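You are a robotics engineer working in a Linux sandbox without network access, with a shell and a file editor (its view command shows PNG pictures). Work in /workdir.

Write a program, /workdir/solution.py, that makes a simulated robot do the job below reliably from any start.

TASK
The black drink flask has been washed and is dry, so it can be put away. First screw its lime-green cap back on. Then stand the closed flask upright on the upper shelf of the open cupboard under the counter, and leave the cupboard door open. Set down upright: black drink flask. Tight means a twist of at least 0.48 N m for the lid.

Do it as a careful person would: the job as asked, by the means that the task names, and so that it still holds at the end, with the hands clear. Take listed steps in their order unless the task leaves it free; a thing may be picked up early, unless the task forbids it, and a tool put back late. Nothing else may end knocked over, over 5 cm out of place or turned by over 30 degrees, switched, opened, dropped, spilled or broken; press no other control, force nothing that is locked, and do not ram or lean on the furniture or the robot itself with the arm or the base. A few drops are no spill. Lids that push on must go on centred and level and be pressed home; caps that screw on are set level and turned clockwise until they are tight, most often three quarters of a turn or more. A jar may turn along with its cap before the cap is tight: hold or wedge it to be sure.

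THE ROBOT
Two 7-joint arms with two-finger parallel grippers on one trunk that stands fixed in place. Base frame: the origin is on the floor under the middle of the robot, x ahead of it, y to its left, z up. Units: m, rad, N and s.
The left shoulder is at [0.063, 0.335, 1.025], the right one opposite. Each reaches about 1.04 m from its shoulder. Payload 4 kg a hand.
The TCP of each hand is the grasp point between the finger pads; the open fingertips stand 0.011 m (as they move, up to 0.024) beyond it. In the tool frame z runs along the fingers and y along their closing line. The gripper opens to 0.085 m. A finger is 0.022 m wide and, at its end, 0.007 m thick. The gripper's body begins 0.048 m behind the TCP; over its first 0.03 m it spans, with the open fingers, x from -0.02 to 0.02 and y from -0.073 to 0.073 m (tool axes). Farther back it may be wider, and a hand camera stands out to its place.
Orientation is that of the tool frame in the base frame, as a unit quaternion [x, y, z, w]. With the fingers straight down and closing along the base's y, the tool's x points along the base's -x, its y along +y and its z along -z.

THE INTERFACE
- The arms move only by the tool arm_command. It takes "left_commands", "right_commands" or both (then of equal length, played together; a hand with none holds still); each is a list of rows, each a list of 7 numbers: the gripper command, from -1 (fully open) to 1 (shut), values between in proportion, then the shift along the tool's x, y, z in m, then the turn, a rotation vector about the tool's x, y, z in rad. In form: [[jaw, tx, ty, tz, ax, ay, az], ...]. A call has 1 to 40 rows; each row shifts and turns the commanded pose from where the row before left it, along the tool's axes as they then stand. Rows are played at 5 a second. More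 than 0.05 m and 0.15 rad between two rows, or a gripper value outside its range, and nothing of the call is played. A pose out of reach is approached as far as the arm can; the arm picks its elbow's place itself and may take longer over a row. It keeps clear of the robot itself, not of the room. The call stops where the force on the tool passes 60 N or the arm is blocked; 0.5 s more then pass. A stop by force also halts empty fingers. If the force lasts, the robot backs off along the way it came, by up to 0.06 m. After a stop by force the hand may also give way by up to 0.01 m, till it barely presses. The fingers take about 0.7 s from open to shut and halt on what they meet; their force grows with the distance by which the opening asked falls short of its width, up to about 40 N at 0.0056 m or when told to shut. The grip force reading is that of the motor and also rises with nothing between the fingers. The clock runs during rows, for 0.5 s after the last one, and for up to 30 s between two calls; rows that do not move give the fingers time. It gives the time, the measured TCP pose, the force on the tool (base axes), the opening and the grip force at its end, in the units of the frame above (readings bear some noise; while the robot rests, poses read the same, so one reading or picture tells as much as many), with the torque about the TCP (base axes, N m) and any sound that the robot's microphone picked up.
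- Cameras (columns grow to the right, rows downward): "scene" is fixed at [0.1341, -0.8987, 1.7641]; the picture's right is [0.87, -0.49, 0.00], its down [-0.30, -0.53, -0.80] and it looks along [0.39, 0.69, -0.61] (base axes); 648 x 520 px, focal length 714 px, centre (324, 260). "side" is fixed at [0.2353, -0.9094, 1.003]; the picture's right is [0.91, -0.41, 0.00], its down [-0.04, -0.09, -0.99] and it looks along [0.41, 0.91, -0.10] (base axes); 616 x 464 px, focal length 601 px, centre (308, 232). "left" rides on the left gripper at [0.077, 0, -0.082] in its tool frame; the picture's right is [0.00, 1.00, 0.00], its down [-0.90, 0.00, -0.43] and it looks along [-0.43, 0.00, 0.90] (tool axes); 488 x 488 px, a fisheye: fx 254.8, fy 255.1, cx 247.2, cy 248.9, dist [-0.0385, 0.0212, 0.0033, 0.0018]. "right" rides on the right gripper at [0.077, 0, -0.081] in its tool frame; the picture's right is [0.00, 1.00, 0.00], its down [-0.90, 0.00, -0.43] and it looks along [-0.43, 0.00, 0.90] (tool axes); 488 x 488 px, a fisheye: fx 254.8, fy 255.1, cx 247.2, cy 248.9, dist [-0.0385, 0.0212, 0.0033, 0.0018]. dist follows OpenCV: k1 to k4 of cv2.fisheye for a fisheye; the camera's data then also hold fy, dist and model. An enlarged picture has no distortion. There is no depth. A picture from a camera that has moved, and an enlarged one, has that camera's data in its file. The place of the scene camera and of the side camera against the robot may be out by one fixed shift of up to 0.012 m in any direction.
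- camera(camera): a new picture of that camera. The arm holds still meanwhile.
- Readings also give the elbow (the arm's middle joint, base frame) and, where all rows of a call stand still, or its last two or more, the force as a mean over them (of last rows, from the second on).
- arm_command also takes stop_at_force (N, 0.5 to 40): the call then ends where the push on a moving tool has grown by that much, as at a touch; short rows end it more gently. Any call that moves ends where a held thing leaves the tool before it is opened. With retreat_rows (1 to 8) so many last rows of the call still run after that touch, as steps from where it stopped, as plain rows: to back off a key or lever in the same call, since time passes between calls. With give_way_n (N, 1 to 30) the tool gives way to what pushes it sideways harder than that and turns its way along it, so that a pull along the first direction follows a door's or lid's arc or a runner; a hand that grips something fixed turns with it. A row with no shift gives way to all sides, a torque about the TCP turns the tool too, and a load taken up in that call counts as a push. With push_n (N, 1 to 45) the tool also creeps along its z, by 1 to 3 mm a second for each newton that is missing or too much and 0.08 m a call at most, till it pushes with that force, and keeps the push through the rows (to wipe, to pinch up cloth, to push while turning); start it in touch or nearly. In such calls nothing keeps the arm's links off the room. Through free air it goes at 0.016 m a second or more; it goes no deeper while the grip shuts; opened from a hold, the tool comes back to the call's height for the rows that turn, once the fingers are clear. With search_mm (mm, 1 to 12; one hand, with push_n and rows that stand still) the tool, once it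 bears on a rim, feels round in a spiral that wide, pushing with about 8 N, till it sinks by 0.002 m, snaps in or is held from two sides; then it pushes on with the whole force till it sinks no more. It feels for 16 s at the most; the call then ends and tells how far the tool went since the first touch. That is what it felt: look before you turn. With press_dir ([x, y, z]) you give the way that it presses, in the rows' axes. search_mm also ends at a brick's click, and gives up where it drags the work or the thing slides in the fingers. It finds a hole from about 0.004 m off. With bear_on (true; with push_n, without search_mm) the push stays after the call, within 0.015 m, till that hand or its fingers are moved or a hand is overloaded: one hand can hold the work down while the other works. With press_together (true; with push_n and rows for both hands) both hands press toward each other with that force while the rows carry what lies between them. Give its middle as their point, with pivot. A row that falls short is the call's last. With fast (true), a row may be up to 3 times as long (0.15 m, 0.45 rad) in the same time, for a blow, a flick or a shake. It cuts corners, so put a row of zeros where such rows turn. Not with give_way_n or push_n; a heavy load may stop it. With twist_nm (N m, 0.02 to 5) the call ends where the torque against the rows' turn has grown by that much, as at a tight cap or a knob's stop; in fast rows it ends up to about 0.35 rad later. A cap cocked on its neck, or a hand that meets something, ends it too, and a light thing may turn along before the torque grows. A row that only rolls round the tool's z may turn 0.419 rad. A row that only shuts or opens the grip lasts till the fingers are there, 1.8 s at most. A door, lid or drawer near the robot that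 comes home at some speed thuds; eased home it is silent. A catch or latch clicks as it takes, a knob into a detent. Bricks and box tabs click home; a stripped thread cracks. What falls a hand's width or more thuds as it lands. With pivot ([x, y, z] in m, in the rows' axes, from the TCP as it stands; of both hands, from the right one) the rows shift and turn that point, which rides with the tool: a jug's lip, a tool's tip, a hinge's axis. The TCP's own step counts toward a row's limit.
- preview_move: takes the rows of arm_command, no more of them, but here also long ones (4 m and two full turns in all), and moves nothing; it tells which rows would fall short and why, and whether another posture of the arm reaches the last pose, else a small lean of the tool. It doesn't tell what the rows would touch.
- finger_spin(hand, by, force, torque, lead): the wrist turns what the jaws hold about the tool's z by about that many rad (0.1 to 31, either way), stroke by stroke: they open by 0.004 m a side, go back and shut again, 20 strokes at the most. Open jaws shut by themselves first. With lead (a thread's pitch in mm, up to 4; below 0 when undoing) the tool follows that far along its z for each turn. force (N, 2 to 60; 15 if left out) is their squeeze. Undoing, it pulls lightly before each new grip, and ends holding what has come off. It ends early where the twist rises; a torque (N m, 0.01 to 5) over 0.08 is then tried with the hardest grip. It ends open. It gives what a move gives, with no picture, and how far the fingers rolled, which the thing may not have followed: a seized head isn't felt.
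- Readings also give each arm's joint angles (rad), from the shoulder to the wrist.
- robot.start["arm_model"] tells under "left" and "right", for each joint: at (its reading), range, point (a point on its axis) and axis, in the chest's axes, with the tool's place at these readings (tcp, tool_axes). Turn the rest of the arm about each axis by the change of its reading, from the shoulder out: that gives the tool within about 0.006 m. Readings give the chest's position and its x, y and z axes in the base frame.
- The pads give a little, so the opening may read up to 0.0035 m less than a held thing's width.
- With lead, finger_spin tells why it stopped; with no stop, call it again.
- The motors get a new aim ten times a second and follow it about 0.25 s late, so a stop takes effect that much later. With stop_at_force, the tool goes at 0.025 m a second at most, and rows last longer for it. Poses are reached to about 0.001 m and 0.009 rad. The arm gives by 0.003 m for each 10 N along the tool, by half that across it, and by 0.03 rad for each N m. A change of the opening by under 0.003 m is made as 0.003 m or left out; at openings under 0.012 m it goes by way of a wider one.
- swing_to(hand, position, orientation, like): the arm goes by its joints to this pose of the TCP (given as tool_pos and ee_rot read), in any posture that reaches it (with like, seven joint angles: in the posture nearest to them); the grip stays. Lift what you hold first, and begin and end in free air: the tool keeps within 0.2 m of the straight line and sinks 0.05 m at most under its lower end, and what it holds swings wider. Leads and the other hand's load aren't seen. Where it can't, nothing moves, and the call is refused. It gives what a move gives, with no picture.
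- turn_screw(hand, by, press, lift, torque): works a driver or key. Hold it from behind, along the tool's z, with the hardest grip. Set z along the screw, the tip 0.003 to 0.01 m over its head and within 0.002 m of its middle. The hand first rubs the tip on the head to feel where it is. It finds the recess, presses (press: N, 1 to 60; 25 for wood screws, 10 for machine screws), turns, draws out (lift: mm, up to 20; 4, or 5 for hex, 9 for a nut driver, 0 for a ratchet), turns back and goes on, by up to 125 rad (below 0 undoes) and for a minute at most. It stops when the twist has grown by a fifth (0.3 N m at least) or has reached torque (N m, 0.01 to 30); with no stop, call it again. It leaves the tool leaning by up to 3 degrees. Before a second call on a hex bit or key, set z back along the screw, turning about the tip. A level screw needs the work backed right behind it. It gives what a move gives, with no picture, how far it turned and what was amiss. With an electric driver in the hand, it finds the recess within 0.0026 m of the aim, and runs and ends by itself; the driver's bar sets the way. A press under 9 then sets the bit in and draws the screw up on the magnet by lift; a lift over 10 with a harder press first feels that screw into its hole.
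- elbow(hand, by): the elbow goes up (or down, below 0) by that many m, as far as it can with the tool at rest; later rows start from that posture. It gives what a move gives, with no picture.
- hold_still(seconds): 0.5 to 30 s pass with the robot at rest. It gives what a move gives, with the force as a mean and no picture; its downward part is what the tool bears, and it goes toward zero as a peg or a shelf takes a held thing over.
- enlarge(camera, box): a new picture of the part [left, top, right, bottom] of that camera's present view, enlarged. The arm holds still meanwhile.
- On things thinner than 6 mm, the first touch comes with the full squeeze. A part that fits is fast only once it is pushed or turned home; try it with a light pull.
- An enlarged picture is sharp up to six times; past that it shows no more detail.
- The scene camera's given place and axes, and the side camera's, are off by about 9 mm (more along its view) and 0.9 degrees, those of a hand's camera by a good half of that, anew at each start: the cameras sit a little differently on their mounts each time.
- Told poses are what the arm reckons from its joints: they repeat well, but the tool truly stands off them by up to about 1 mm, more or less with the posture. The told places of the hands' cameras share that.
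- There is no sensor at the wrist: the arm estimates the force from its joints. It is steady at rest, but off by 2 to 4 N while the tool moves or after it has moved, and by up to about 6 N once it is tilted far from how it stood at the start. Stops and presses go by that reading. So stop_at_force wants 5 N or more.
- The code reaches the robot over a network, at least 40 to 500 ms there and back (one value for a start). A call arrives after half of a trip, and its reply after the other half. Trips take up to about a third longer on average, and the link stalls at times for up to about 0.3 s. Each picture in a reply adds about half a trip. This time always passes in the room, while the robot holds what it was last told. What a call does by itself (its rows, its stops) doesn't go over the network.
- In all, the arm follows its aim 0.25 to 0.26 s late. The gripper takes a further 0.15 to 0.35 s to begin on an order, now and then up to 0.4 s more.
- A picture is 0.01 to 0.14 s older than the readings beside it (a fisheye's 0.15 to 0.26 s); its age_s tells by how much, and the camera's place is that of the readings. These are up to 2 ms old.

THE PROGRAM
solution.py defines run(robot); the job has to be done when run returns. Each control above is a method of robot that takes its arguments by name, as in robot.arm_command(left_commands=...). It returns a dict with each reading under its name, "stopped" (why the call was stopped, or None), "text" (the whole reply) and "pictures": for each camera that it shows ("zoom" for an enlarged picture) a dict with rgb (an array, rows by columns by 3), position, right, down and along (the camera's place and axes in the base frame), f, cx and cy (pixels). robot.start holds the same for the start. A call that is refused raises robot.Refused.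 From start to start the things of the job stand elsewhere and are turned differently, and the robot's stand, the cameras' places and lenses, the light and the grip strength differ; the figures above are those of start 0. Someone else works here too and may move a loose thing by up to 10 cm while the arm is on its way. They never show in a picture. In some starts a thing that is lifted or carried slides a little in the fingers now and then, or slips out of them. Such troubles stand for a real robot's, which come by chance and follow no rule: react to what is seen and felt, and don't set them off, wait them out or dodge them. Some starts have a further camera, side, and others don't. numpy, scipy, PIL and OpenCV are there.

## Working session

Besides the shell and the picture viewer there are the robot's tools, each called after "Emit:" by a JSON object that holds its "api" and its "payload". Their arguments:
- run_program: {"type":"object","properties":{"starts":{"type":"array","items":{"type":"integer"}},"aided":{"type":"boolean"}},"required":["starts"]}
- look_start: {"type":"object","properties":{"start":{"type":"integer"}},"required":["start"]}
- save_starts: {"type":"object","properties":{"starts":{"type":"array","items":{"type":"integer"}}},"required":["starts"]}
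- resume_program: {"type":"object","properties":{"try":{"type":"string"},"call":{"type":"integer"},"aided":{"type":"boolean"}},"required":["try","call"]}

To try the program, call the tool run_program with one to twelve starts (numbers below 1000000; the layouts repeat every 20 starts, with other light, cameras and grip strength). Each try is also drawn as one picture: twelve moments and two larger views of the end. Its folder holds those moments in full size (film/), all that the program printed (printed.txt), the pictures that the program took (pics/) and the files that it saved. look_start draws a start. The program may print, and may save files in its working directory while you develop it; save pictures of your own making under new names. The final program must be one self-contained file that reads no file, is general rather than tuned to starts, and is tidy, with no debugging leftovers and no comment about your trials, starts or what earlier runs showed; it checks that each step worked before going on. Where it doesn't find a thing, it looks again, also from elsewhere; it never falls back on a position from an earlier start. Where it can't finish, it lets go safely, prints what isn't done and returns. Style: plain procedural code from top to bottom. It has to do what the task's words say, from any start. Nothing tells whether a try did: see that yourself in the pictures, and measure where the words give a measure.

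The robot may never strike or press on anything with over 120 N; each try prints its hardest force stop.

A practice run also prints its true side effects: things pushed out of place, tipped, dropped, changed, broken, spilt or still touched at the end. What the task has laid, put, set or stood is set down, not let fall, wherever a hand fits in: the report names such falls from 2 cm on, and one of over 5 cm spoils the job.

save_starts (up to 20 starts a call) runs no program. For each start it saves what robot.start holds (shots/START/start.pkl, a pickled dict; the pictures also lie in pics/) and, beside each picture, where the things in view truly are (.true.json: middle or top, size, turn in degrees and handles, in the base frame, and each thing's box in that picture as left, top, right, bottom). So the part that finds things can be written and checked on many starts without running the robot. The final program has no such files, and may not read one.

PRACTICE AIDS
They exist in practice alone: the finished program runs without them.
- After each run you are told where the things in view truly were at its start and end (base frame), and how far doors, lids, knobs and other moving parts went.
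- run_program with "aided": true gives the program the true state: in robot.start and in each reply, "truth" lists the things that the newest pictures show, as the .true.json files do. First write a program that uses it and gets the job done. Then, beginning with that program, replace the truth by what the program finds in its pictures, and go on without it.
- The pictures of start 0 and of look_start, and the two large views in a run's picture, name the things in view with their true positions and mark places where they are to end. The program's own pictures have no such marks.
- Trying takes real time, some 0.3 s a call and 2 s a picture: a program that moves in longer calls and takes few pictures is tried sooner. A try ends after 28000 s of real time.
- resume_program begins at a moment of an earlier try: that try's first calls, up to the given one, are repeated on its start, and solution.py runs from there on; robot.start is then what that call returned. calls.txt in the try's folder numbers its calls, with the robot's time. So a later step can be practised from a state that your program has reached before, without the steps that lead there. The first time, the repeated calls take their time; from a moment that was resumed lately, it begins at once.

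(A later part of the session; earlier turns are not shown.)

Emit:
{"api": "run_program", "payload": {"starts": [60,61,62,63,64,65,66,67,68,69,70,71]}}

```text
start 60: the program ran to its end; ended at 297 s after 196 calls; force stops 0; side effects: none; picture: runs/027_start60/film.png
truly, at the start (base frame, m): black drink bottle middle [0.783, 0.076, 0.866], turned 146.0 degrees
truly, at the end (base frame, m): black drink bottle middle [0.738, -0.115, 0.56], turned 126.0 degrees; lid middle [0.738, -0.115, 0.669], turned -8.0 degrees; right counter cupboard door middle [0.423, -0.405, 0.434], turned to 105.0 degrees (shut 0.0, open 108.0); paper cup middle [0.839, 0.029, 0.5], turned -90.0 degrees; red-label pastry middle [0.895, -0.145, 0.762], turned -78.0 degrees; orange date cake pack middle [0.9, -0.24, 0.763], turned -10.0 degrees; mooncake middle [0.814, 0.198, 0.46], turned -90.0 degrees; mooncake middle [0.912, 0.0, 0.766], turned -82.0 degrees; hand brush middle [0.819, -0.107, 0.207], turned -90.0 degrees
truly, parts that move: right counter cupboard door turns from 0 (shut) to 108 (open) degrees: 105 at the start, 105 to 105 on the way, 105 at the end
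Done: the cap is tight and the flask stands on the upper shelf.

start 61: the program ran to its end; ended at 355 s after 225 calls; force stops 0; side effects: none; picture: runs/027_start61/film.png
truly, at the start (base frame, m): black drink bottle middle [0.659, 0.153, 0.866], turned 132.0 degrees; lid middle [0.73, -0.05, 0.761], turned -90.0 degrees
truly, at the end (base frame, m): black drink bottle middle [0.739, -0.225, 0.56], turned 127.0 degrees; top counter cupboard shelf top [0.939, 0.093, 0.444], turned -90.0 degrees; lid middle [0.739, -0.225, 0.669], turned 2.0 degrees; right counter cupboard door middle [0.423, -0.405, 0.434], turned to 105.0 degrees (shut 0.0, open 108.0); paper cup middle [0.805, -0.107, 0.5], turned -90.0 degrees; orange date cake pack middle [0.9, -0.24, 0.763], turned -10.0 degrees; red-label pastry middle [0.895, -0.145, 0.762], turned -78.0 degrees; yellow egg cake pack middle [0.9, -0.335, 0.763], turned -160.0 degrees
truly, parts that move: right counter cupboard door turns from 0 (shut) to 108 (open) degrees: 105 at the start, 105 to 105 on the way, 105 at the end
Done: the cap is tight and the flask stands on the upper shelf.

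start 62: the program ran to its end; ended at 234 s after 156 calls; force stops 0; side effects: none; picture: runs/027_start62/film.png
truly, at the start (base frame, m): black drink bottle middle [0.7, 0.157, 0.866], turned -142.0 degrees
truly, at the end (base frame, m): black drink bottle middle [0.739, 0.021, 0.56], turned -139.0 degrees; top counter cupboard shelf top [0.939, 0.143, 0.444], turned -90.0 degrees; lid middle [0.739, 0.021, 0.669], turned 17.0 degrees; paper cup middle [0.839, -0.113, 0.5], turned -90.0 degrees; mooncake middle [0.814, 0.248, 0.46], turned -90.0 degrees; left counter cupboard door middle [0.651, 0.367, 0.434], turned to 0.0 degrees (shut 0.0, open 108.0); right counter cupboard door middle [0.423, -0.355, 0.434], turned to 105.0 degrees (shut 0.0, open 108.0); red-label pastry middle [0.895, -0.095, 0.762], turned -78.0 degrees; mooncake middle [0.912, 0.05, 0.766], turned -82.0 degrees; mooncake middle [0.904, 0.248, 0.46], turned -90.0 degrees
truly, parts that move: right counter cupboard door turns from 0 (shut) to 108 (open) degrees: 105 at the start, 105 to 105 on the way, 105 at the end; left counter cupboard door turns from 0 (shut) to 108 (open) degrees: 0 at the start, 0 to 0 on the way, 0 at the end
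Done: the cap is tight and the flask stands on the upper shelf.

start 63: the program ran to its end; ended at 248 s after 159 calls; force stops 0; side effects: none; picture: runs/027_start63/film.png
truly, at the start (base frame, m): black drink bottle middle [0.622, 0.244, 0.866], turned 104.0 degrees
truly, at the end (base frame, m): black drink bottle middle [0.733, -0.229, 0.56], turned 90.0 degrees; top counter cupboard shelf top [0.939, 0.093, 0.444], turned -90.0 degrees; lid middle [0.733, -0.229, 0.669], turned -2.0 degrees; right counter cupboard door middle [0.423, -0.405, 0.434], turned to 105.0 degrees (shut 0.0, open 108.0); paper cup middle [0.801, -0.107, 0.5], turned -90.0 degrees; orange date cake pack middle [0.9, -0.24, 0.763], turned -10.0 degrees; red-label pastry middle [0.895, -0.145, 0.762], turned -78.0 degrees; yellow egg cake pack middle [0.9, -0.335, 0.763], turned -160.0 degrees
truly, parts that move: right counter cupboard door turns from 0 (shut) to 108 (open) degrees: 105 at the start, 105 to 105 on the way, 105 at the end
Done: the cap is tight and the flask stands on the upper shelf.

start 64: the program ran to its end; ended at 347 s after 226 calls; force stops 0; side effects: none; picture: runs/027_start64/film.png
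truly, at the start (base frame, m): black drink bottle middle [0.665, 0.287, 0.866], turned 139.0 degrees
truly, at the end (base frame, m): black drink bottle middle [0.739, -0.113, 0.56], turned 130.0 degrees; lid middle [0.739, -0.113, 0.669], turned 3.0 degrees; right counter cupboard door middle [0.423, -0.405, 0.434], turned to 105.0 degrees (shut 0.0, open 108.0); paper cup middle [0.839, 0.085, 0.5], turned -90.0 degrees; red-label pastry middle [0.895, -0.145, 0.762], turned -78.0 degrees; mooncake middle [0.814, 0.198, 0.46], turned -90.0 degrees; orange date cake pack middle [0.9, -0.24, 0.763], turned -10.0 degrees; mooncake middle [0.912, 0.0, 0.766], turned -82.0 degrees; hand brush middle [0.819, -0.107, 0.207], turned -90.0 degrees
truly, parts that move: right counter cupboard door turns from 0 (shut) to 108 (open) degrees: 105 at the start, 105 to 105 on the way, 105 at the end
Done: the cap is tight and the flask stands on the upper shelf.

start 65: the program ran to its end; ended at 257 s after 159 calls; force stops 0; side effects: none; picture: runs/027_start65/film.png
truly, at the start (base frame, m): black drink bottle middle [0.8, 0.257, 0.866], turned 41.0 degrees
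truly, at the end (base frame, m): black drink bottle middle [0.793, -0.062, 0.56], turned 42.0 degrees; lid middle [0.793, -0.062, 0.669], turned 15.0 degrees; right counter cupboard door middle [0.473, -0.355, 0.434], turned to 105.0 degrees (shut 0.0, open 108.0); paper cup middle [0.889, 0.115, 0.5], turned -90.0 degrees; red-label pastry middle [0.945, -0.095, 0.762], turned -78.0 degrees; mooncake middle [0.864, 0.248, 0.46], turned -90.0 degrees; orange date cake pack middle [0.95, -0.19, 0.763], turned -10.0 degrees; mooncake middle [0.962, 0.05, 0.766], turned -82.0 degrees; hand brush middle [0.869, -0.058, 0.207], turned -90.0 degrees
truly, parts that move: right counter cupboard door turns from 0 (shut) to 108 (open) degrees: 105 at the start, 105 to 105 on the way, 105 at the end
Done: the cap is tight and the flask stands on the upper shelf.

start 66: the program ran to its end; ended at 282 s after 199 calls; force stops 0; side effects: none; picture: runs/027_start66/film.png
truly, at the start (base frame, m): black drink bottle middle [0.76, 0.007, 0.866], turned 52.0 degrees
truly, at the end (base frame, m): black drink bottle middle [0.736, -0.117, 0.56], turned 41.0 degrees; top counter cupboard shelf top [0.939, 0.043, 0.444], turned -90.0 degrees; lid middle [0.736, -0.117, 0.669], turned 1.0 degrees; paper cup middle [0.839, -0.26, 0.5], turned -90.0 degrees; right counter cupboard door middle [0.423, -0.455, 0.434], turned to 105.0 degrees (shut 0.0, open 108.0); mooncake middle [0.814, 0.148, 0.46], turned -90.0 degrees; red-label pastry middle [0.895, -0.195, 0.762], turned -78.0 degrees; left counter cupboard door middle [0.651, 0.267, 0.434], turned to 0.0 degrees (shut 0.0, open 108.0); mooncake middle [0.912, -0.05, 0.766], turned -82.0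 degrees; orange date cake pack middle [0.9, -0.29, 0.763], turned -10.0 degrees
truly, parts that move: right counter cupboard door turns from 0 (shut) to 108 (open) degrees: 105 at the start, 105 to 105 on the way, 105 at the end; left counter cupboard door turns from 0 (shut) to 108 (open) degrees: 0 at the start, 0 to 0 on the way, 0 at the end
Done: the cap is tight and the flask stands on the upper shelf.

start 67: the program ran to its end; ended at 282 s after 175 calls; force stops 0; side effects: none; picture: runs/027_start67/film.png
truly, at the start (base frame, m): black drink bottle middle [0.721, 0.153, 0.866], turned 122.0 degrees
truly, at the end (base frame, m): black drink bottle middle [0.737, -0.338, 0.56], turned 94.0 degrees; top counter cupboard shelf top [0.939, -0.007, 0.444], turned -90.0 degrees; lid middle [0.737, -0.338, 0.669], turned -25.0 degrees; right counter cupboard door middle [0.423, -0.505, 0.434], turned to 105.0 degrees (shut 0.0, open 108.0); paper cup middle [0.728, -0.207, 0.5], turned -90.0 degrees; orange date cake pack middle [0.9, -0.34, 0.763], turned -10.0 degrees; red-label pastry middle [0.895, -0.245, 0.762], turned -78.0 degrees; yellow egg cake pack middle [0.9, -0.435, 0.763], turned -160.0 degrees
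truly, parts that move: right counter cupboard door turns from 0 (shut) to 108 (open) degrees: 105 at the start, 105 to 105 on the way, 105 at the end
Done: the cap is tight and the flask stands on the upper shelf.

start 68: the program ran to its end; ended at 233 s after 157 calls; force stops 0; side effects: none; picture: runs/027_start68/film.png
truly, at the start (base frame, m): black drink bottle middle [0.637, 0.005, 0.866], turned -57.0 degrees
truly, at the end (base frame, m): black drink bottle middle [0.738, -0.112, 0.56], turned -68.0 degrees; top counter cupboard shelf top [0.939, 0.093, 0.444], turned -90.0 degrees; lid middle [0.738, -0.112, 0.669], turned 5.0 degrees; paper cup middle [0.839, -0.246, 0.5], turned -90.0 degrees; right counter cupboard door middle [0.423, -0.405, 0.434], turned to 105.0 degrees (shut 0.0, open 108.0); red-label pastry middle [0.895, -0.145, 0.762], turned -78.0 degrees; mooncake middle [0.814, 0.198, 0.46], turned -90.0 degrees; orange date cake pack middle [0.9, -0.24, 0.763], turned -10.0 degrees; mooncake middle [0.912, 0.0, 0.766], turned -82.0 degrees; hand brush middle [0.819, -0.107, 0.207], turned -90.0 degrees
truly, parts that move: right counter cupboard door turns from 0 (shut) to 108 (open) degrees: 105 at the start, 105 to 105 on the way, 105 at the end
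Done: the cap is tight and the flask stands on the upper shelf.

start 69: the program ran to its end; ended at 273 s after 156 calls; force stops 0; side effects: none; picture: runs/027_start69/film.png
truly, at the start (base frame, m): black drink bottle middle [0.662, 0.147, 0.866], turned -7.0 degrees; top counter cupboard shelf top [0.989, 0.043, 0.444], turned -90.0 degrees
truly, at the end (base frame, m): black drink bottle middle [0.787, -0.161, 0.56], turned -14.0 degrees; top counter cupboard shelf top [0.989, 0.043, 0.444], turned -90.0 degrees; lid middle [0.787, -0.161, 0.669], turned 2.0 degrees; right counter cupboard door middle [0.473, -0.455, 0.434], turned to 105.0 degrees (shut 0.0, open 108.0); paper cup middle [0.985, -0.157, 0.5], turned -90.0 degrees; red-label pastry middle [0.945, -0.195, 0.762], turned -78.0 degrees; mooncake middle [0.864, 0.148, 0.46], turned -90.0 degrees; orange date cake pack middle [0.95, -0.29, 0.763], turned -10.0 degrees; mooncake middle [0.962, -0.05, 0.766], turned -82.0 degrees; hand brush middle [0.869, -0.157, 0.207], turned -90.0 degrees
truly, parts that move: right counter cupboard door turns from 0 (shut) to 108 (open) degrees: 105 at the start, 105 to 105 on the way, 105 at the end
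Done: the cap is tight and the flask stands on the upper shelf.

start 70: the program ran to its end; ended at 324 s after 254 calls; force stops 0; side effects: none; picture: runs/027_start70/film.png
truly, at the start (base frame, m): black drink bottle middle [0.736, 0.217, 0.866], turned 23.0 degrees; lid middle [0.73, -0.1, 0.761], turned -90.0 degrees
truly, at the end (base frame, m): black drink bottle middle [0.74, -0.131, 0.56], turned 15.0 degrees; top counter cupboard shelf top [0.939, 0.043, 0.444], turned -90.0 degrees; lid middle [0.74, -0.131, 0.669], turned 1.0 degrees; paper cup middle [0.839, -0.27, 0.5], turned -90.0 degrees; right counter cupboard door middle [0.423, -0.455, 0.434], turned to 105.0 degrees (shut 0.0, open 108.0); mooncake middle [0.814, 0.148, 0.46], turned -90.0 degrees; red-label pastry middle [0.895, -0.195, 0.762], turned -78.0 degrees; mooncake middle [0.912, -0.05, 0.766], turned -82.0 degrees; left counter cupboard door middle [0.651, 0.267, 0.434], turned to 0.0 degrees (shut 0.0, open 108.0); orange date cake pack middle [0.9, -0.29, 0.763], turned -10.0 degrees; hand brush middle [0.819, -0.157, 0.207], turned -90.0 degrees
truly, parts that move: shop scale tare button slides from 0 (shut) to 2 (open) mm: -0 at the start, -0 to -0 on the way, -0 at the end; right counter cupboard door turns from 0 (shut) to 108 (open) degrees: 105 at the start, 105 to 105 on the way, 105 at the end; left counter cupboard door turns from 0 (shut) to 108 (open) degrees: 0 at the start, 0 to 0 on the way, 0 at the end
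Done: the cap is tight and the flask stands on the upper shelf.

start 71: the program ran to its end; ended at 282 s after 153 calls; force stops 0; side effects: none; picture: runs/027_start71/film.png
truly, at the start (base frame, m): black drink bottle middle [0.779, 0.054, 0.866], turned 7.0 degrees
truly, at the end (base frame, m): black drink bottle middle [0.791, -0.121, 0.56], turned 5.0 degrees; top counter cupboard shelf top [0.989, 0.093, 0.444], turned -90.0 degrees; lid middle [0.791, -0.121, 0.669], turned 13.0 degrees; right counter cupboard door middle [0.473, -0.405, 0.434], turned to 105.0 degrees (shut 0.0, open 108.0); paper cup middle [0.978, -0.107, 0.5], turned -90.0 degrees; red-label pastry middle [0.945, -0.145, 0.762], turned -78.0 degrees; orange date cake pack middle [0.95, -0.24, 0.763], turned -10.0 degrees; mooncake middle [0.864, 0.198, 0.46], turned -90.0 degrees; mooncake middle [0.962, 0.0, 0.766], turned -82.0 degrees; hand brush middle [0.869, -0.108, 0.207], turned -90.0 degrees
truly, parts that move: right counter cupboard door turns from 0 (shut) to 108 (open) degrees: 105 at the start, 105 to 105 on the way, 105 at the end
Done: the cap is tight and the flask stands on the upper shelf.
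```

```bash
cd /workdir && sed -n 200,560p solution.py
```

```text
    """Middle of the lime ring under the flask's thread, seen from close by, or None."""
    fits = discs_near(view, guess, RING_R, RING_H, lean=0.03, lower_half=True, on_neck=True)
    return min((middle for middle, _ in fits), key=lambda middle: middle[2], default=None)


def find_cap(view):
    """Middle and axis of the cap where it stands on a face or lies on its side on the counter, or None."""
    postures = [(CAP_H / 2, UP, 1e-4)] + [(CAP_R, heading(yaw), [1e-4, 1e-4, 1]) for yaw in (0, 45, 90, 135)]
    for blob in lime_blobs(view)[:4]:
        ray = view["rays"][blob].mean(0)
        if ray[2] > -0.1:
            continue
        fits = []
        for height, axis, lean in postures:
            guess = view["position"] + ray * (COUNTER_Z + height - view["position"][2]) / ray[2]
            fits.append(fit_disc(view, blob, guess, CAP_R, CAP_H, [0.05, 0.05, 0.0002], axis, lean))
            if fits[0][2] < 0.0012:
                break
        middle, axis, error = min(fits, key=lambda fit: fit[2])
        if error < 0.003:
            return middle, axis
    return None


def open_side_up(view, cap):
    """Whether a cap that stands on a face shows a bright rim round a darker inside."""
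    away = np.arctan2(*(cap - view["position"])[1::-1]) + np.linspace(-1.7, 1.7, 15)
    spokes = np.c_[np.cos(away), np.sin(away), 0 * away]
    face = cap + CAP_H / 2 * UP + np.arange(0.015, 0.0246, 0.0005)[:, None, None] * spokes
    lime = sample(view, view["rgb"] @ [0.5, 0.5, -1], face)
    return np.median(lime[:12].min(0) / lime[12:].max(0)) < 0.9


def cap_height(view, ring):
    """Height of the cap's middle above the ring if it sits square on the flask's thread, else None."""
    neck = find_ring(view, ring)
    fits = discs_near(view, ring + CAP_ON_THREAD * UP, CAP_R, CAP_H, lean=0.1, on_neck=True)
    if neck is None or not fits:
        return None
    offset, axis = fits[0][0] - neck, fits[0][1]
    square = np.linalg.norm(offset[:2]) < 0.006 and axis[2] > np.cos(0.1)
    return offset[2] if square and 0.008 < offset[2] < CAP_ON_THREAD + 0.004 else None


def find_cap_on_neck(view, ring):
    """Rough middle of a cap that hangs on the flask's neck in any way, seen from the side, or None."""
    seen = view["rays"][np.any([np.zeros_like(view["lens"]), *lime_blobs(view)], axis=0)]
    points = view["position"] + seen * np.linalg.norm(ring - view["position"])
    points = points[(points[:, 2] > ring[2] + 0.005) & (np.linalg.norm(points - ring, axis=1) < 0.06)]
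    return points.mean(0) if len(points) > 1500 else None


def flask_outline(view, image, places, width):
    """For each place on the counter, how much brighter the image is just outside a flask there than inside."""
    heights = np.r_[np.linspace(0.01, 0.13, 8), np.linspace(0.14, 0.175, 6), np.linspace(0.188, 0.203, 4)]
    radii = np.interp(heights, [BODY_H, RING_UP - 0.002], [FLASK_R, NECK_R])[:, None] - 0.0005
    feet = np.c_[places, np.full(len(places), COUNTER_Z)][:, None]
    toward = (view["position"] - feet) * [1, 1, 0]
    distance = np.maximum(np.linalg.norm(toward, axis=2, keepdims=True), 0.04)
    sine = radii / distance
    steps = []
    for side in (-1, 1):
        normal = (toward * sine + side * np.cross(UP, toward) * np.sqrt(1 - sine ** 2)) / distance
        inside, outside = (sample(view, image, feet + np.outer(heights, UP) + normal * (radii + w))
                           for w in (-width, width))
        steps.append(np.clip(outside - inside, -1, 1))
    return np.nansum(steps, (0, 2)) / np.maximum(np.isfinite(steps).sum((0, 2)), len(heights) * 1.3)


def find_flask(view, near=None):
    """Foot of the flask where it stands on the counter, from its dark outline and lime neck, or None."""
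    blobs = lime_blobs(view)
    if not blobs:
        return None
    places = grid((0.5, 1.1, 0.004), (-0.6, 0.7, 0.004))
    if near is not None:
        places = places[np.linalg.norm(places - near[:2], axis=1) < 0.15]
    toward = view["position"][:2] - places
    distance = np.maximum(np.linalg.norm(toward, axis=1), 0.05)
    front = np.c_[places + RING_R * toward / distance[:, None], np.full(len(places), COUNTER_Z + RING_UP)]
    from_lime = cv2.distanceTransform((~np.any(blobs, axis=0)).astype(np.uint8), cv2.DIST_L2, 3)
    places = places[sample(view, from_lime, front) < 3 + 0.004 * view["f"][0] / distance]
    if not len(places):
        return None
    grey = view["grey"] * view["scene"]
    shade = np.log(np.clip(grey, 0.12, 0.8))
    place = places[np.argmax(flask_outline(view, shade, places, 0.004))]
    pixel = np.linalg.norm(place - view["position"][:2]) / view["f"][0]
    for width in (max(0.002, 1.5 * pixel), pixel):
        place = polish(lambda trials: flask_outline(view, grey, trials, width), place, 0.002)
    return np.r_[place, COUNTER_Z] if flask_outline(view, shade, place[None], 0.003 + pixel)[0] > 0.4 else None


def find_corner(view):
    """The counter's front right corner (x, y) from its black edge strip, or None."""
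    shade = np.log(np.clip(view["grey"], 0.1, 1.0)) * view["scene"]
    xs, ys = np.arange(0.45, 0.8, 0.001), np.arange(-0.7, 0.3, 0.002)
    top = sample(view, shade, np.stack(np.broadcast_arrays(xs[:, None], ys, COUNTER_Z), -1))
    rise = np.nan_to_num(top[8:] - top[:-8])
    row = np.argmax(np.clip(rise, 0, None).sum(1))
    rows = np.arange(max(row - 12, 0), min(row + 13, len(rise)))
    step = rise[rows].max(0)
    end = np.argmin(np.cumsum(step - 0.55 * np.percentile(step, 80)))
    along = slice(end + 10, end + 200)
    if end < 10 or len(ys) - end < 100 or np.median(step[along]) < 0.6:
        return None
    weight = np.clip(rise[rows, along] - 0.7 * step[along], 1e-9, None)
    edge = np.median(xs[rows + 4] @ weight / weight.sum(0))
    return np.array([edge, ys[end]])


def find_free_spot(view, corner):
    """The place near the upper shelf's front that is farthest from whatever stands there, or None."""
    front, wall = corner + SHELF_FROM_CORNER
    xs, ys = np.arange(front + 0.015, front + 0.25, 0.004), np.arange(wall + 0.02, wall + 0.44, 0.004)
    cells = np.stack(np.broadcast_arrays(xs[:, None], ys, SHELF_Z), -1)
    smooth = np.log(cv2.GaussianBlur(view["rgb"], (0, 0), 1.5) + 0.05)
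    plan = np.dstack([sample(view, smooth[..., k], cells) for k in range(3)])
    tint = plan - plan[..., 1:2]
    coloured = ~(np.linalg.norm(tint - np.nanmedian(tint, axis=(0, 1)), axis=2) < 0.16)
    # The counter's shadow runs along the shelf, so only steps from side to side count as outlines.
    edges = abs(np.gradient(plan.mean(2), axis=1)) > 0.09
    taken = cv2.morphologyEx((coloured | edges).astype(np.uint8), cv2.MORPH_OPEN, np.ones((3, 2)))
    row = np.argmin(abs(xs - front - 0.065))
    room = np.minimum(0.004 * cv2.distanceTransform(1 - taken, cv2.DIST_L2, 5)[row], 0.125)
    room[(ys < wall + 0.095) | (ys > wall + 0.325)] = 0.0
    best = np.argmax(room - 0.05 * abs(ys - wall - 0.22))
    return cells[row, best] if room[best] > FLASK_R + 0.03 else None


# ---------------------------------------------------------------- moving

def sideways(yaw, pitch=0.0):
    """Tool axes with the fingers level (pitch above 0: dipped) and the camera on top; degrees."""
    return Rotation.from_euler("ZY", [yaw, pitch], degrees=True).as_matrix() @ [[0, 0, 1], [0, -1, 0], [1, 0, 0]]


def downward(yaw, tilt=0.0):
    """Tool axes with the fingers down (tilt above 0: reaching out) and the camera on the near side; degrees."""
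    return sideways(yaw, 90 - tilt) * [-1, -1, 1]


SIDE_GRASP = {"left": (0.15, -10), "right": (0.122, 0)}  # height above the flask's foot, pitch
CAP_TILT = 35
CAP_DEPTH = 0.013  # how far beyond the TCP the cap's middle is held
LEFT_SIDEWAYS = [-0.91, 0.54, 0.0, 1.85, 1.91, -1.64, -0.71]
RIGHT_SIDEWAYS = [0.89, 0.52, 0.0, 2.21, -1.35, -1.48, 0.39]
RIGHT_DOWNWARD = [0.18, 0.11, -0.36, 1.88, 0.44, 0.74, 2.36]
RIGHT_STEEP = [0.18, 0.11, -0.36, 1.88, 0.44, 0.9, -0.78]
FLASK_LOOKOUTS = {
    "left": [([0.5, 0.42, 1.1], sideways(-55, 10)), ([0.6, 0.45, 1.1], sideways(-45, 20)),
             ([0.55, 0.15, 1.1], sideways(-60, 10))],
    "right": [([0.52, -0.15, 1.1], sideways(-25, 15)), ([0.55, -0.15, 1.1], sideways(5, 15))]}
CAP_LOOKOUTS = [([0.5, -0.17, 1.05], downward(0, 30)), ([0.55, -0.3, 1.05], downward(-10, 30)),
                ([0.62, 0.0, 1.08], downward(10, 35))]


def jaw_for(opening):
    return 1 - 2 * opening / FULL_OPENING


def pose(hand):
    return np.array(now[hand + "_tool_pos"]), Rotation.from_quat(now[hand + "_ee_rot"]).as_matrix()


def hand_yaw(hand):
    return yaw_of(pose(hand)[1][:, 2])


def play(robot, hand, rows, **options):
    """Play rows with one hand; gives why the call was stopped, or None."""
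    rows = [[float(v) for v in row] for row in rows]
    now.update(robot.arm_command(**{hand + "_commands": rows}, **options))
    jaws[hand] = rows[-1][0]
    return now["stopped"]


def rest(robot):
    now.update(robot.hold_still(seconds=0.5))


def move(robot, hand, position, rot=None, step=0.04, **options):
    """Go in a straight line, easing in and out; gives why the call was stopped, or None."""
    start, turned = pose(hand)
    shift = np.asarray(position) - start
    turn = Rotation.from_matrix(turned.T @ (turned if rot is None else rot)).as_rotvec()
    count = int(min(np.ceil(max(np.linalg.norm(shift) / step, np.linalg.norm(turn) / 0.13, 1)), 37))
    shares = np.convolve(np.ones(count), [1, 1, 1]) / (3 * count)
    rows = []
    for share in shares:
        rows.append([jaws[hand], *(turned.T @ shift * share), *(turn * share)])
        turned = turned @ Rotation.from_rotvec(turn * share).as_matrix()
    return play(robot, hand, rows, **options)


def go(robot, hand, position, rot=None, step=0.04):
    """A move through free air that has to arrive."""
    stopped = move(robot, hand, position, rot, step)
    if stopped or np.linalg.norm(pose(hand)[0] - position) > 0.012:
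        raise Failed(f"the {hand} hand did not get to {np.round(position, 3)} ({stopped or 'out of reach'})")


def rise(robot, hand, height):
    position = pose(hand)[0]
    if position[2] < height - 0.005:
        go(robot, hand, np.r_[position[:2], height])


def swing(robot, hand, position, rot, like):
    now.update(robot.swing_to(hand=hand, position=[float(v) for v in position],
                              orientation=Rotation.from_matrix(rot).as_quat().tolist(), like=like))
    if now["stopped"] or np.linalg.norm(pose(hand)[0] - position) > 0.02:
        raise Failed(f"the {hand} arm did not swing to {np.round(position, 3)}")


def grip(robot, hand, jaw):
    """Work the fingers and give them time to settle."""
    if jaw != jaws[hand]:
        play(robot, hand, [[jaw, 0, 0, 0, 0, 0, 0]] * 4)


def holds(hand, radius):
    return jaws[hand] == SHUT and 2 * radius - 0.008 < now[hand + "_width"] < 2 * radius + 0.004


def look(robot, hand):
    rest(robot)
    picture = robot.camera(camera=hand)["pictures"][hand]
    return make_view(picture, *pose(hand), mount[hand])


# ---------------------------------------------------------------- handling the flask

def work_place(corner, x, y):
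    """The place nearest to (x, y) on the clear strip along the counter's front."""
    return np.array([np.clip(x, corner[0] + 0.055, corner[0] + 0.125), max(y, corner[1] + 0.1), COUNTER_Z])


def beside(hand, foot, yaw, back=0.0):
    """Pose of a hand that grips the flask from the side, or stands back from it."""
    height, pitch = SIDE_GRASP[hand]
    return foot + height * UP - (back - 0.003) * heading(yaw), sideways(yaw, pitch)


def yaw_in_reach(hand, foot, yaw):
    """The yaw nearest to the one asked for at which that hand reaches the flask."""
    for yaw in np.linspace(yaw, yaw_of(foot - SHOULDER[hand]), 10):
        position, rot = beside(hand, foot, yaw)
        if np.linalg.norm(position - HAND_LENGTH * rot[:, 2] - SHOULDER[hand]) < WRIST_REACH:
            break
    return yaw


def back_off(robot, hand, distance):
    """Open the fingers and draw them straight back from the flask."""
    grip(robot, hand, OPEN)
    held.pop(hand, None)
    go(robot, hand, pose(hand)[0] - distance * heading(hand_yaw(hand)), step=0.02)


def search_flask(robot, hand):
    """Look for the flask from where the hand is, then from other places; gives its foot."""
    for place in [None] + FLASK_LOOKOUTS[hand]:
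        if place is not None:
            rise(robot, hand, 1.08)
            go(robot, hand, *place)
        foot = find_flask(look(robot, hand))
        if foot is not None:
            return foot
    raise Failed("the flask is not to be seen standing on the counter")


def take_flask(robot, hand, foot, yaw):
    """Close in on the standing flask, looking again at each step, and grip it; gives its foot."""
    stand_offs, allowed = (0.14, 0.06, 0.025, 0.0), (0.02, 0.008, 0.006, 0.004)
    grip(robot, hand, OPEN)
    stage = 0
    for _ in range(24):
        if stage == 0:
            yaw = yaw_in_reach(hand, foot, yaw)
        position, rot = beside(hand, foot, yaw, stand_offs[stage])
        if pose(hand)[0][2] > position[2] + 0.1:
            go(robot, hand, np.r_[position[:2], max(pose(hand)[0][2], 1.08)], rot)
        go(robot, hand, position, rot, 0.04 if stage == 0 else 0.02)
        view = look(robot, hand)
        if stage < 2:
            seen = find_flask(view, foot)
        else:
            ring = find_ring(view, foot + RING_UP * UP)
            standing = ring is not None and abs(ring[2] - COUNTER_Z - RING_UP) < 0.005
            seen = np.r_[ring[:2], COUNTER_Z] if standing else None
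        if seen is not None and np.linalg.norm(seen - foot) < allowed[stage]:
            foot, stage = seen, stage + 1
            if stage < len(stand_offs):
                continue
            grip(robot, hand, SHUT)
            view = look(robot, hand)
            ring = find_ring(view, foot + RING_UP * UP)
            if holds(hand, FLASK_R) and ring is not None:
                held[hand] = (ring - view["tcp"]) @ view["rot"]
                return np.r_[ring[:2], COUNTER_Z]
            stage -= 1
        if stage > 0:
            back_off(robot, hand, stand_offs[0] - stand_offs[stage])
        foot = seen if seen is not None else search_flask(robot, hand)
        stage = 0
    raise Failed("the flask could not be gripped")


def flask_slide(robot, hand):
    """How far the flask's neck has moved in the hand (base axes); unseen, it counts as slid right down."""
    view = look(robot, hand)
    expected = view["tcp"] + view["rot"] @ held[hand]
    ring = find_ring(view, expected) if holds(hand, FLASK_R) else None
    return -0.08 * UP if ring is None else ring - expected


def flask_lean(slide):
    """The turn (a rotation vector) that would set the flask in the right hand upright again after that slide."""
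    above_grip = max(RING_UP - SIDE_GRASP["right"][0] + slide[2], 0.05)
    return np.cross(unit(np.r_[slide[:2], above_grip]), UP)


def lower(robot, hand, floor):
    """Lower the hand until the flask stands on the surface at that height; tells whether it touched."""
    goal = np.r_[pose(hand)[0][:2], floor + SIDE_GRASP[hand][0] - 0.008]
    return move(robot, hand, goal, step=0.005, stop_at_force=7) is not None


def regrasp(robot, hand):
    """Stand a flask that has slid on the counter and take it afresh; gives its foot."""
    if now[hand + "_width"] > 0.02:
        lower(robot, hand, COUNTER_Z)
    back_off(robot, hand, 0.1)
    return take_flask(robot, hand, search_flask(robot, hand), hand_yaw(hand))


def carry_flask(robot, foot, goal, yaw, lift=0.01):
    """Carry the flask low over the counter with the left hand and stand it down, still held; gives its foot."""
    yaw = yaw_in_reach("left", goal, yaw)
    for _ in range(12):
        start_yaw = hand_yaw("left")
        legs = int(np.ceil(np.linalg.norm(goal - foot) / 0.08))
        for share in np.linspace(0, 1, legs + 1):
            place = foot + share * (goal - foot) + lift * UP
            stopped = move(robot, "left", *beside("left", place, start_yaw + share * (yaw - start_yaw)), step=0.015)
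            if stopped or np.linalg.norm(flask_slide(robot, "left")) > 0.003:
                break
        else:
            lower(robot, "left", COUNTER_Z)
            slide = flask_slide(robot, "left")
            if np.linalg.norm(slide) < 0.002:
                position, rot = pose("left")
                return np.r_[(position + rot @ held["left"] + slide)[:2], COUNTER_Z]
        foot = regrasp(robot, "left")
        if np.linalg.norm(goal - foot) < 0.008 and abs(yaw - hand_yaw("left")) < 5:
            return foot
    raise Failed("the flask keeps slipping in the fingers")


def carry_to_shelf(robot, corner, foot, spot):
```

```bash
cd /workdir && sed -n 560,930p solution.py
```

```text
def carry_to_shelf(robot, corner, foot, spot):
    """Carry the flask with the right hand over the counter's edge, down and in to just above the spot.

    The hand makes up for what the flask slides down in the fingers, as far as there is room under the
    counter. If it slides more, leans or meets something, it is brought back. Tells whether it got there.
    """
    edge, high, low = corner[0], COUNTER_Z + 0.01, SHELF_Z + 0.009
    inward = np.interp(spot[1] - corner[1], [0.16, 0.39], [-20, 0])
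    free, guarded = {"step": 0.03}, {"step": 0.005, "stop_at_force": 8}
    # Each stop on the way: the flask's foot, the hand's yaw, the pace and the slide that can be put up with.
    way = [([foot[0], foot[1], high], hand_yaw("right"), {"step": 0.01}, 0.003),
           ([edge - 0.06, foot[1], high], -25, free, 0.025),
           ([edge - 0.06, spot[1], low], -25, free, 0.025),
           ([edge + 0.038, spot[1], low], inward, free, 0.025),
           ([edge + 0.078, spot[1], low], inward, guarded, 0.04),
           ([spot[0], spot[1], low], inward, guarded, 0.04)]
    sag = 0.0
    for reached, (place, yaw, pace, allowed) in enumerate(way):
        stopped = move(robot, "right", *beside("right", place + sag * UP, yaw), **pace)
        slide = flask_slide(robot, "right")
        if stopped or np.linalg.norm(flask_lean(slide)) > 0.16 or -slide[2] > allowed:
            break
        if reached == len(way) - 1:
            return True
        if min(-slide[2], 0.025) > sag + 0.002:
            sag = min(-slide[2], 0.025)
            go(robot, "right", *beside("right", place + sag * UP, yaw), step=0.01)
    for place, yaw, _, _ in way[1:reached][::-1]:
        go(robot, "right", *beside("right", place + sag * UP, yaw), step=0.03)
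    if reached > 0:
        slide = flask_slide(robot, "right")
        for place, yaw, _, _ in (way[1], way[0]):
            position, rot = beside("right", place + (0.01 - slide[2]) * UP, yaw)
            go(robot, "right", position, Rotation.from_rotvec(flask_lean(slide)).as_matrix() @ rot, step=0.03)
    return False


# ---------------------------------------------------------------- handling the cap

def search_cap(robot):
    """Look for the cap from above, then from other places; gives its middle and axis."""
    for place in CAP_LOOKOUTS:
        rise(robot, "right", 1.03)
        go(robot, "right", *place)
        found = find_cap(look(robot, "right"))
        if found is not None:
            return found
    found = find_cap(look(robot, "left"))
    if found is None:
        raise Failed("the cap is not to be seen on the counter")
    return found


def on_side(axis):
    return abs(axis[2]) < 0.5


def around_cap(middle, rot):
    """Pose of the right hand with the cap between its fingertips."""
    return middle + 0.002 * UP - CAP_DEPTH * rot[:, 2], rot


def cap_in_hand(view):
    """Middle and axis of the level cap between the right hand's fingers, or None."""
    guess = view["tcp"] + CAP_DEPTH * view["rot"][:, 2]
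    fits = discs_near(view, guess, CAP_R, CAP_H, lean=0.3) if holds("right", CAP_R) else []
    return fits[0] if fits else None


def take_cap(robot, cap, axis):
    """Close in on the cap, looking again at each step, and grip it.

    Gives how it was found: "upright", "upside down" or "on its side"; None if it was not gripped.
    """
    lying, posture = on_side(axis), None
    grip(robot, "right", OPEN)
    for above, allowed in ((0.1, 0.02), (0.03, 0.008), (0.0, 0.005)):
        if lying:
            rot = sideways(np.clip((yaw_of(axis) + 67) % 180 - 67, -45, 90), 75)
        else:
            rot = downward(yaw_of(cap - SHOULDER["right"]) - 15, CAP_TILT)
        position, _ = around_cap(cap + above * UP, rot)
        if above > 0.05:
            go(robot, "right", np.r_[position[:2], max(pose("right")[0][2], position[2])], rot)
        go(robot, "right", position, rot, 0.04 if above > 0.05 else 0.02)
        view = look(robot, "right")
        seen = find_cap(view)
        if seen is None or on_side(seen[1]) != lying or np.linalg.norm(seen[0] - cap) > allowed:
            return None
        cap, axis = seen
        if above > 0:
            posture = "on its side" if lying else "upside down" if open_side_up(view, cap) else "upright"
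    grip(robot, "right", SHUT)
    move(robot, "right", position + 0.012 * UP, step=0.01)
    if posture == "upright":
        found = cap_in_hand(look(robot, "right"))
        good = found and np.linalg.norm(found[0] - cap - 0.012 * UP) < 0.005 and found[1][2] > np.cos(0.12)
    else:
        good = holds("right", CAP_R)
    if not good:
        set_cap_down(robot, cap, rot)
    return posture if good else None


def set_cap_down(robot, middle, rot, jaw=OPEN):
    """Bring the held cap low to that place, let it down onto the counter and let go; tells whether it got there."""
    position, _ = around_cap(middle, rot)
    arrived = not move(robot, "right", position + 0.025 * UP, rot, step=0.02) and now["right_width"] > 0.015
    if arrived:
        move(robot, "right", position - 0.003 * UP, step=0.005, stop_at_force=7)
    grip(robot, "right", jaw if arrived else OPEN)
    return arrived


def spare_place(corner):
    """A place on the counter for the cap, within easy reach and clear of the flask in the left hand."""
    return work_place(corner, 0.77, min(pose("left")[0][1] - 0.19, -0.08)) + CAP_H / 2 * UP


def put_cap_aside(robot, corner):
    place, (position, rot) = spare_place(corner), pose("right")
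    move(robot, "right", position + 0.025 * UP, step=0.02)
    move(robot, "right", np.r_[place[:2], position[2] + 0.025], step=0.03)
    set_cap_down(robot, place, rot)


def tip_cap(robot):
    """Tip a cap that is held on its side towards the hand, past its balance, and let it settle on a face."""
    position, rot = pose("right")
    middle = position + CAP_DEPTH * rot[:, 2]
    set_cap_down(robot, np.r_[middle[:2], COUNTER_Z + CAP_R], sideways(hand_yaw("right"), 28))


def turn_cap_over(robot, place):
    """Turn a cap that is held upside down: a half roll of the hand lays it on its side, a new grip tips it on."""
    yaw = yaw_of(place - SHOULDER["right"]) - 15
    lying = np.r_[place[:2], COUNTER_Z + CAP_R]
    if (move(robot, "right", *around_cap(lying + 0.025 * UP, downward(yaw, CAP_TILT)), step=0.02)
            or play(robot, "right", [[SHUT, 0, 0, 0, 0, 0, np.pi / 16]] * 16)):
        return
    if set_cap_down(robot, lying, sideways(yaw, CAP_TILT), jaw_for(2 * CAP_R + 0.008)):
        go(robot, "right", *around_cap(lying, sideways(yaw, 75)))
        grip(robot, "right", SHUT)
        tip_cap(robot)


def cap_miss(robot, ring):
    """How far the held cap's middle is from the ring's, and the cap's axis; None if the cap is gone.

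    Each hand's camera tells best what lies across its view, so the two are put together.
    """
    right, left = look(robot, "right"), look(robot, "left")
    found = cap_in_hand(right)
    if found is None:
        return None
    cap, axis = found
    rows, values = [0.1 * np.eye(2)], [0.1 * (cap - ring)[:2]]
    from_left = discs_near(left, cap, CAP_R, CAP_H, lean=0.1, lower_half=True)
    for view, caps in ((right, [cap]), (left, [middle for middle, _ in from_left if abs(middle[2] - cap[2]) < 0.008])):
        neck = find_ring(view, ring)
        if caps and neck is not None and abs(neck[2] - ring[2]) < 0.008:
            across = unit(np.cross(neck - view["position"], UP))[:2]
            rows.append([across])
            values.append([across @ (caps[0] - neck)[:2]])
    miss = np.linalg.lstsq(np.vstack(rows), np.concatenate(values), rcond=None)[0]
    return np.r_[miss, cap[2] - ring[2]], axis


def lower_cap(robot, ring):
    """Bring the held cap level over the neck and let it down onto the thread; tells whether it went down."""
    hover = CAP_ON_RIM + 0.007
    position, rot = pose("right")
    goal, _ = around_cap(ring + (hover + 0.005) * UP, rot)
    if move(robot, "right", np.r_[position[:2], goal[2]], step=0.045) or move(robot, "right", goal, step=0.035):
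        return False
    for _ in range(6):
        found = cap_miss(robot, ring)
        if found is None:
            return False
        miss, axis = found
        position, rot = pose("right")
        if np.linalg.norm(miss[:2]) < 0.001 and axis[2] > np.cos(0.06):
            break
        level = Rotation.from_rotvec(np.cross(axis, UP) * (axis[2] < np.cos(0.06))).as_matrix()
        move(robot, "right", ring + hover * UP + level @ (position - ring - miss), level @ rot, step=0.01)
        miss[2] = hover
    position, rot = pose("right")
    seated = position - (miss[2] - CAP_ON_THREAD) * UP
    move(robot, "right", seated - 0.003 * UP, step=0.004, stop_at_force=6)
    if pose("right")[0][2] > seated[2] + 0.006:
        play(robot, "right", [[SHUT, 0, 0, 0, 0, 0, 0]] * 5, push_n=8, search_mm=4, press_dir=(-UP @ rot).tolist())
    return pose("right")[0][2] < seated[2] + 0.006


def seat_cap(robot, corner, ring):
    """Set the held cap on the flask's thread; if it won't go down, put it back on the counter."""
    for _ in range(3):
        if lower_cap(robot, ring) or not holds("right", CAP_R):
            return
    put_cap_aside(robot, corner)


def lift_cap_off(robot, corner, cap):
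    """Take a cap that hangs askew off the flask's neck and put it on the counter."""
    position, rot = around_cap(cap, downward(yaw_of(cap - SHOULDER["right"]) - 15, CAP_TILT))
    go(robot, "right", position + 0.07 * UP - 0.03 * rot[:, 2], rot)
    move(robot, "right", position, step=0.005, stop_at_force=7)
    grip(robot, "right", SHUT)
    if not move(robot, "right", position + 0.02 * UP, step=0.005, stop_at_force=8):
        put_cap_aside(robot, corner)


def fetch_cap(robot, corner, foot):
    """Stand the flask beside the cap, take the cap and set it on; gives the flask's foot.

    A cap that lies the wrong way or too far off is only put right, to be taken afresh.
    """
    cap, axis = search_cap(robot)
    spot = work_place(corner, 0.74, max(cap[1] + (0.19 if on_side(axis) else 0.14), -0.05))
    if np.linalg.norm(spot - foot) > 0.015:
        gap = np.linalg.norm((np.linspace(foot, spot, 30) - cap)[:, :2], axis=1).min()
        foot = carry_flask(robot, foot, spot, -70, 0.01 if gap > 0.075 else 2 * (cap[2] - COUNTER_Z) + 0.015)
    if on_side(axis):
        swing(robot, "right", CAP_LOOKOUTS[0][0], sideways(20, 75), RIGHT_STEEP)
    posture = take_cap(robot, cap, axis)
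    if posture == "on its side":
        tip_cap(robot)
    elif posture == "upside down":
        turn_cap_over(robot, spare_place(corner))
    elif posture == "upright" and np.linalg.norm((foot - SHOULDER["right"])[:2]) > 0.85:
        put_cap_aside(robot, corner)
    elif posture == "upright":
        seat_cap(robot, corner, foot + RING_UP * UP)
    return foot


# ---------------------------------------------------------------- the steps of the job

def survey(robot):
    """Raise both hands, work out their cameras' places and find the counter's corner."""
    first = {hand: make_view(robot.start["pictures"][hand], *pose(hand), np.zeros(3)) for hand in SHOULDER}
    go(robot, "right", *CAP_LOOKOUTS[0])
    swing(robot, "left", *FLASK_LOOKOUTS["left"][0], LEFT_SIDEWAYS)
    for hand in SHOULDER:
        mount[hand] = np.zeros(3)
        mount[hand] = mount_shift([look(robot, hand), first[hand]])
    for place in CAP_LOOKOUTS:
        go(robot, "right", *place)
        corner = find_corner(look(robot, "right"))
        if corner is not None:
            return corner
    raise Failed("the counter's edge is not to be seen")


def put_cap_on(robot, corner):
    """Set the cap on the flask and bring that where the right hand can reach straight down; gives its foot."""
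    bench = work_place(corner, 0.7, -0.22)
    foot = take_flask(robot, "left", search_flask(robot, "left"), -55)
    for _ in range(14):
        view, ring = look(robot, "left"), foot + RING_UP * UP
        if cap_height(view, ring) is not None:
            if np.linalg.norm(foot - bench) < 0.015:
                return foot
            foot = carry_flask(robot, foot, bench, -75)
            continue
        askew = find_cap_on_neck(view, ring)
        if askew is None:
            foot = fetch_cap(robot, corner, foot)
        elif foot[1] > -0.07:
            lift_cap_off(robot, corner, askew)
        else:
            foot = carry_flask(robot, foot, work_place(corner, 0.7, 0.0), -70)
        grip(robot, "right", OPEN)
        rise(robot, "right", 1.06)
        go(robot, "right", CAP_LOOKOUTS[0][0])
        swing(robot, "right", *CAP_LOOKOUTS[0], RIGHT_DOWNWARD)
    raise Failed("the cap could not be set on the flask")


def tighten_cap(robot, foot):
    """Screw the cap down until a fresh grip turns it no further at the set torque."""
    ring = foot + RING_UP * UP
    loose = cap_height(look(robot, "left"), ring) or CAP_ON_THREAD
    go(robot, "right", ring + [-0.08, 0, 0.1], downward(0, 15))
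    go(robot, "right", ring + (CAP_ON_THREAD + 0.04) * UP, downward(0))
    go(robot, "right", ring + (CAP_ON_THREAD + 0.012) * UP, step=0.01)
    for _ in range(5):
        now.update(robot.finger_spin(hand="right", by=12, force=20, torque=TORQUE, lead=PITCH_MM))
        tight = "torque asked" in (now["stopped"] or "") and abs(now["fingers rolled"]) < 0.15
        if tight:
            break
    play(robot, "right", [[OPEN, 0, 0, 0, 0, 0, 0]] * 4)
    go(robot, "right", ring + 0.06 * UP, step=0.02)
    screwed = cap_height(look(robot, "left"), ring)
    if not tight or screwed is None or screwed > loose - 0.001:
        raise Failed("the cap did not screw down tight")


def choose_spot(robot, corner):
    """Look into the cupboard with the empty right hand; gives a free place on the upper shelf."""
    for aside, yaw in ((0.29, -15), (0.34, -20), (0.24, -10)):
        outside = corner + [-0.07, aside]
        go(robot, "right", np.r_[outside, pose("right")[0][2]], sideways(-25, 15))
        go(robot, "right", np.r_[outside, 0.58], sideways(yaw, 20))
        spot = find_free_spot(look(robot, "right"), corner)
        if spot is not None:
            go(robot, "right", np.r_[outside, 0.88], sideways(-25, 0))
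            return spot
    raise Failed("no free place is to be seen on the shelf")


def put_away(robot, corner, foot):
    """Take the closed flask with the right hand and stand it on the upper shelf."""
    go(robot, "right", [0.52, -0.2, 1.12])
    back_off(robot, "left", 0.1)
    go(robot, "left", *FLASK_LOOKOUTS["left"][0])
    swing(robot, "right", [0.52, -0.2, 1.1], sideways(-25), RIGHT_SIDEWAYS)
    spot = choose_spot(robot, corner)
    foot = take_flask(robot, "right", foot, -25)
    for _ in range(6):
        if carry_to_shelf(robot, corner, foot, spot):
            break
        foot = regrasp(robot, "right")
    else:
        raise Failed("the flask could not be brought into the cupboard")
    if not lower(robot, "right", SHELF_Z):
        raise Failed("the flask did not touch down on the shelf")
    back_off(robot, "right", 0.06)
    ring = find_ring(look(robot, "right"), spot + RING_UP * UP)
    go(robot, "right", *beside("right", np.r_[corner[0] - 0.06, spot[1:]], -25))
    if ring is None or abs(ring[2] - SHELF_Z - RING_UP) > 0.006 or np.linalg.norm((ring - spot)[:2]) > 0.03:
        raise Failed("the flask is not to be seen upright on the shelf")


def let_go(robot, corner):
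    """Set down what the hands still hold, where something bears it, and draw them back."""
    if holds("right", CAP_R):
        put_cap_aside(robot, corner)
        rise(robot, "right", 1.05)
    for hand in list(held):
        position = pose(hand)[0]
        floor, front = (COUNTER_Z, 0.0) if position[2] > COUNTER_Z else (SHELF_Z, SHELF_FROM_CORNER[0])
        if position[0] > corner[0] + front + 0.02 or not holds(hand, FLASK_R):
            lower(robot, hand, floor)
            back_off(robot, hand, 0.08)
        else:
            print("The flask is still held, as there is nothing under it to stand it on.")


def run(robot):
    now.update(robot.start)
    jaws.update(left=OPEN, right=OPEN)
    held.clear()
    corner, to_do = None, "the cap is not on tight and the flask is not put away"
    try:
        corner = survey(robot)
        foot = put_cap_on(robot, corner)
        tighten_cap(robot, foot)
        to_do = "the flask is closed but not put away"
        put_away(robot, corner, foot)
        print("Done: the cap is tight and the flask stands on the upper shelf.")
    except (Failed, robot.Refused) as why:
        print(f"Not done: {to_do} ({why}).")
        try:
            let_go(robot, corner)
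        except (Failed, robot.Refused) as why:
            print(f"The hands are not clear ({why}).")
```

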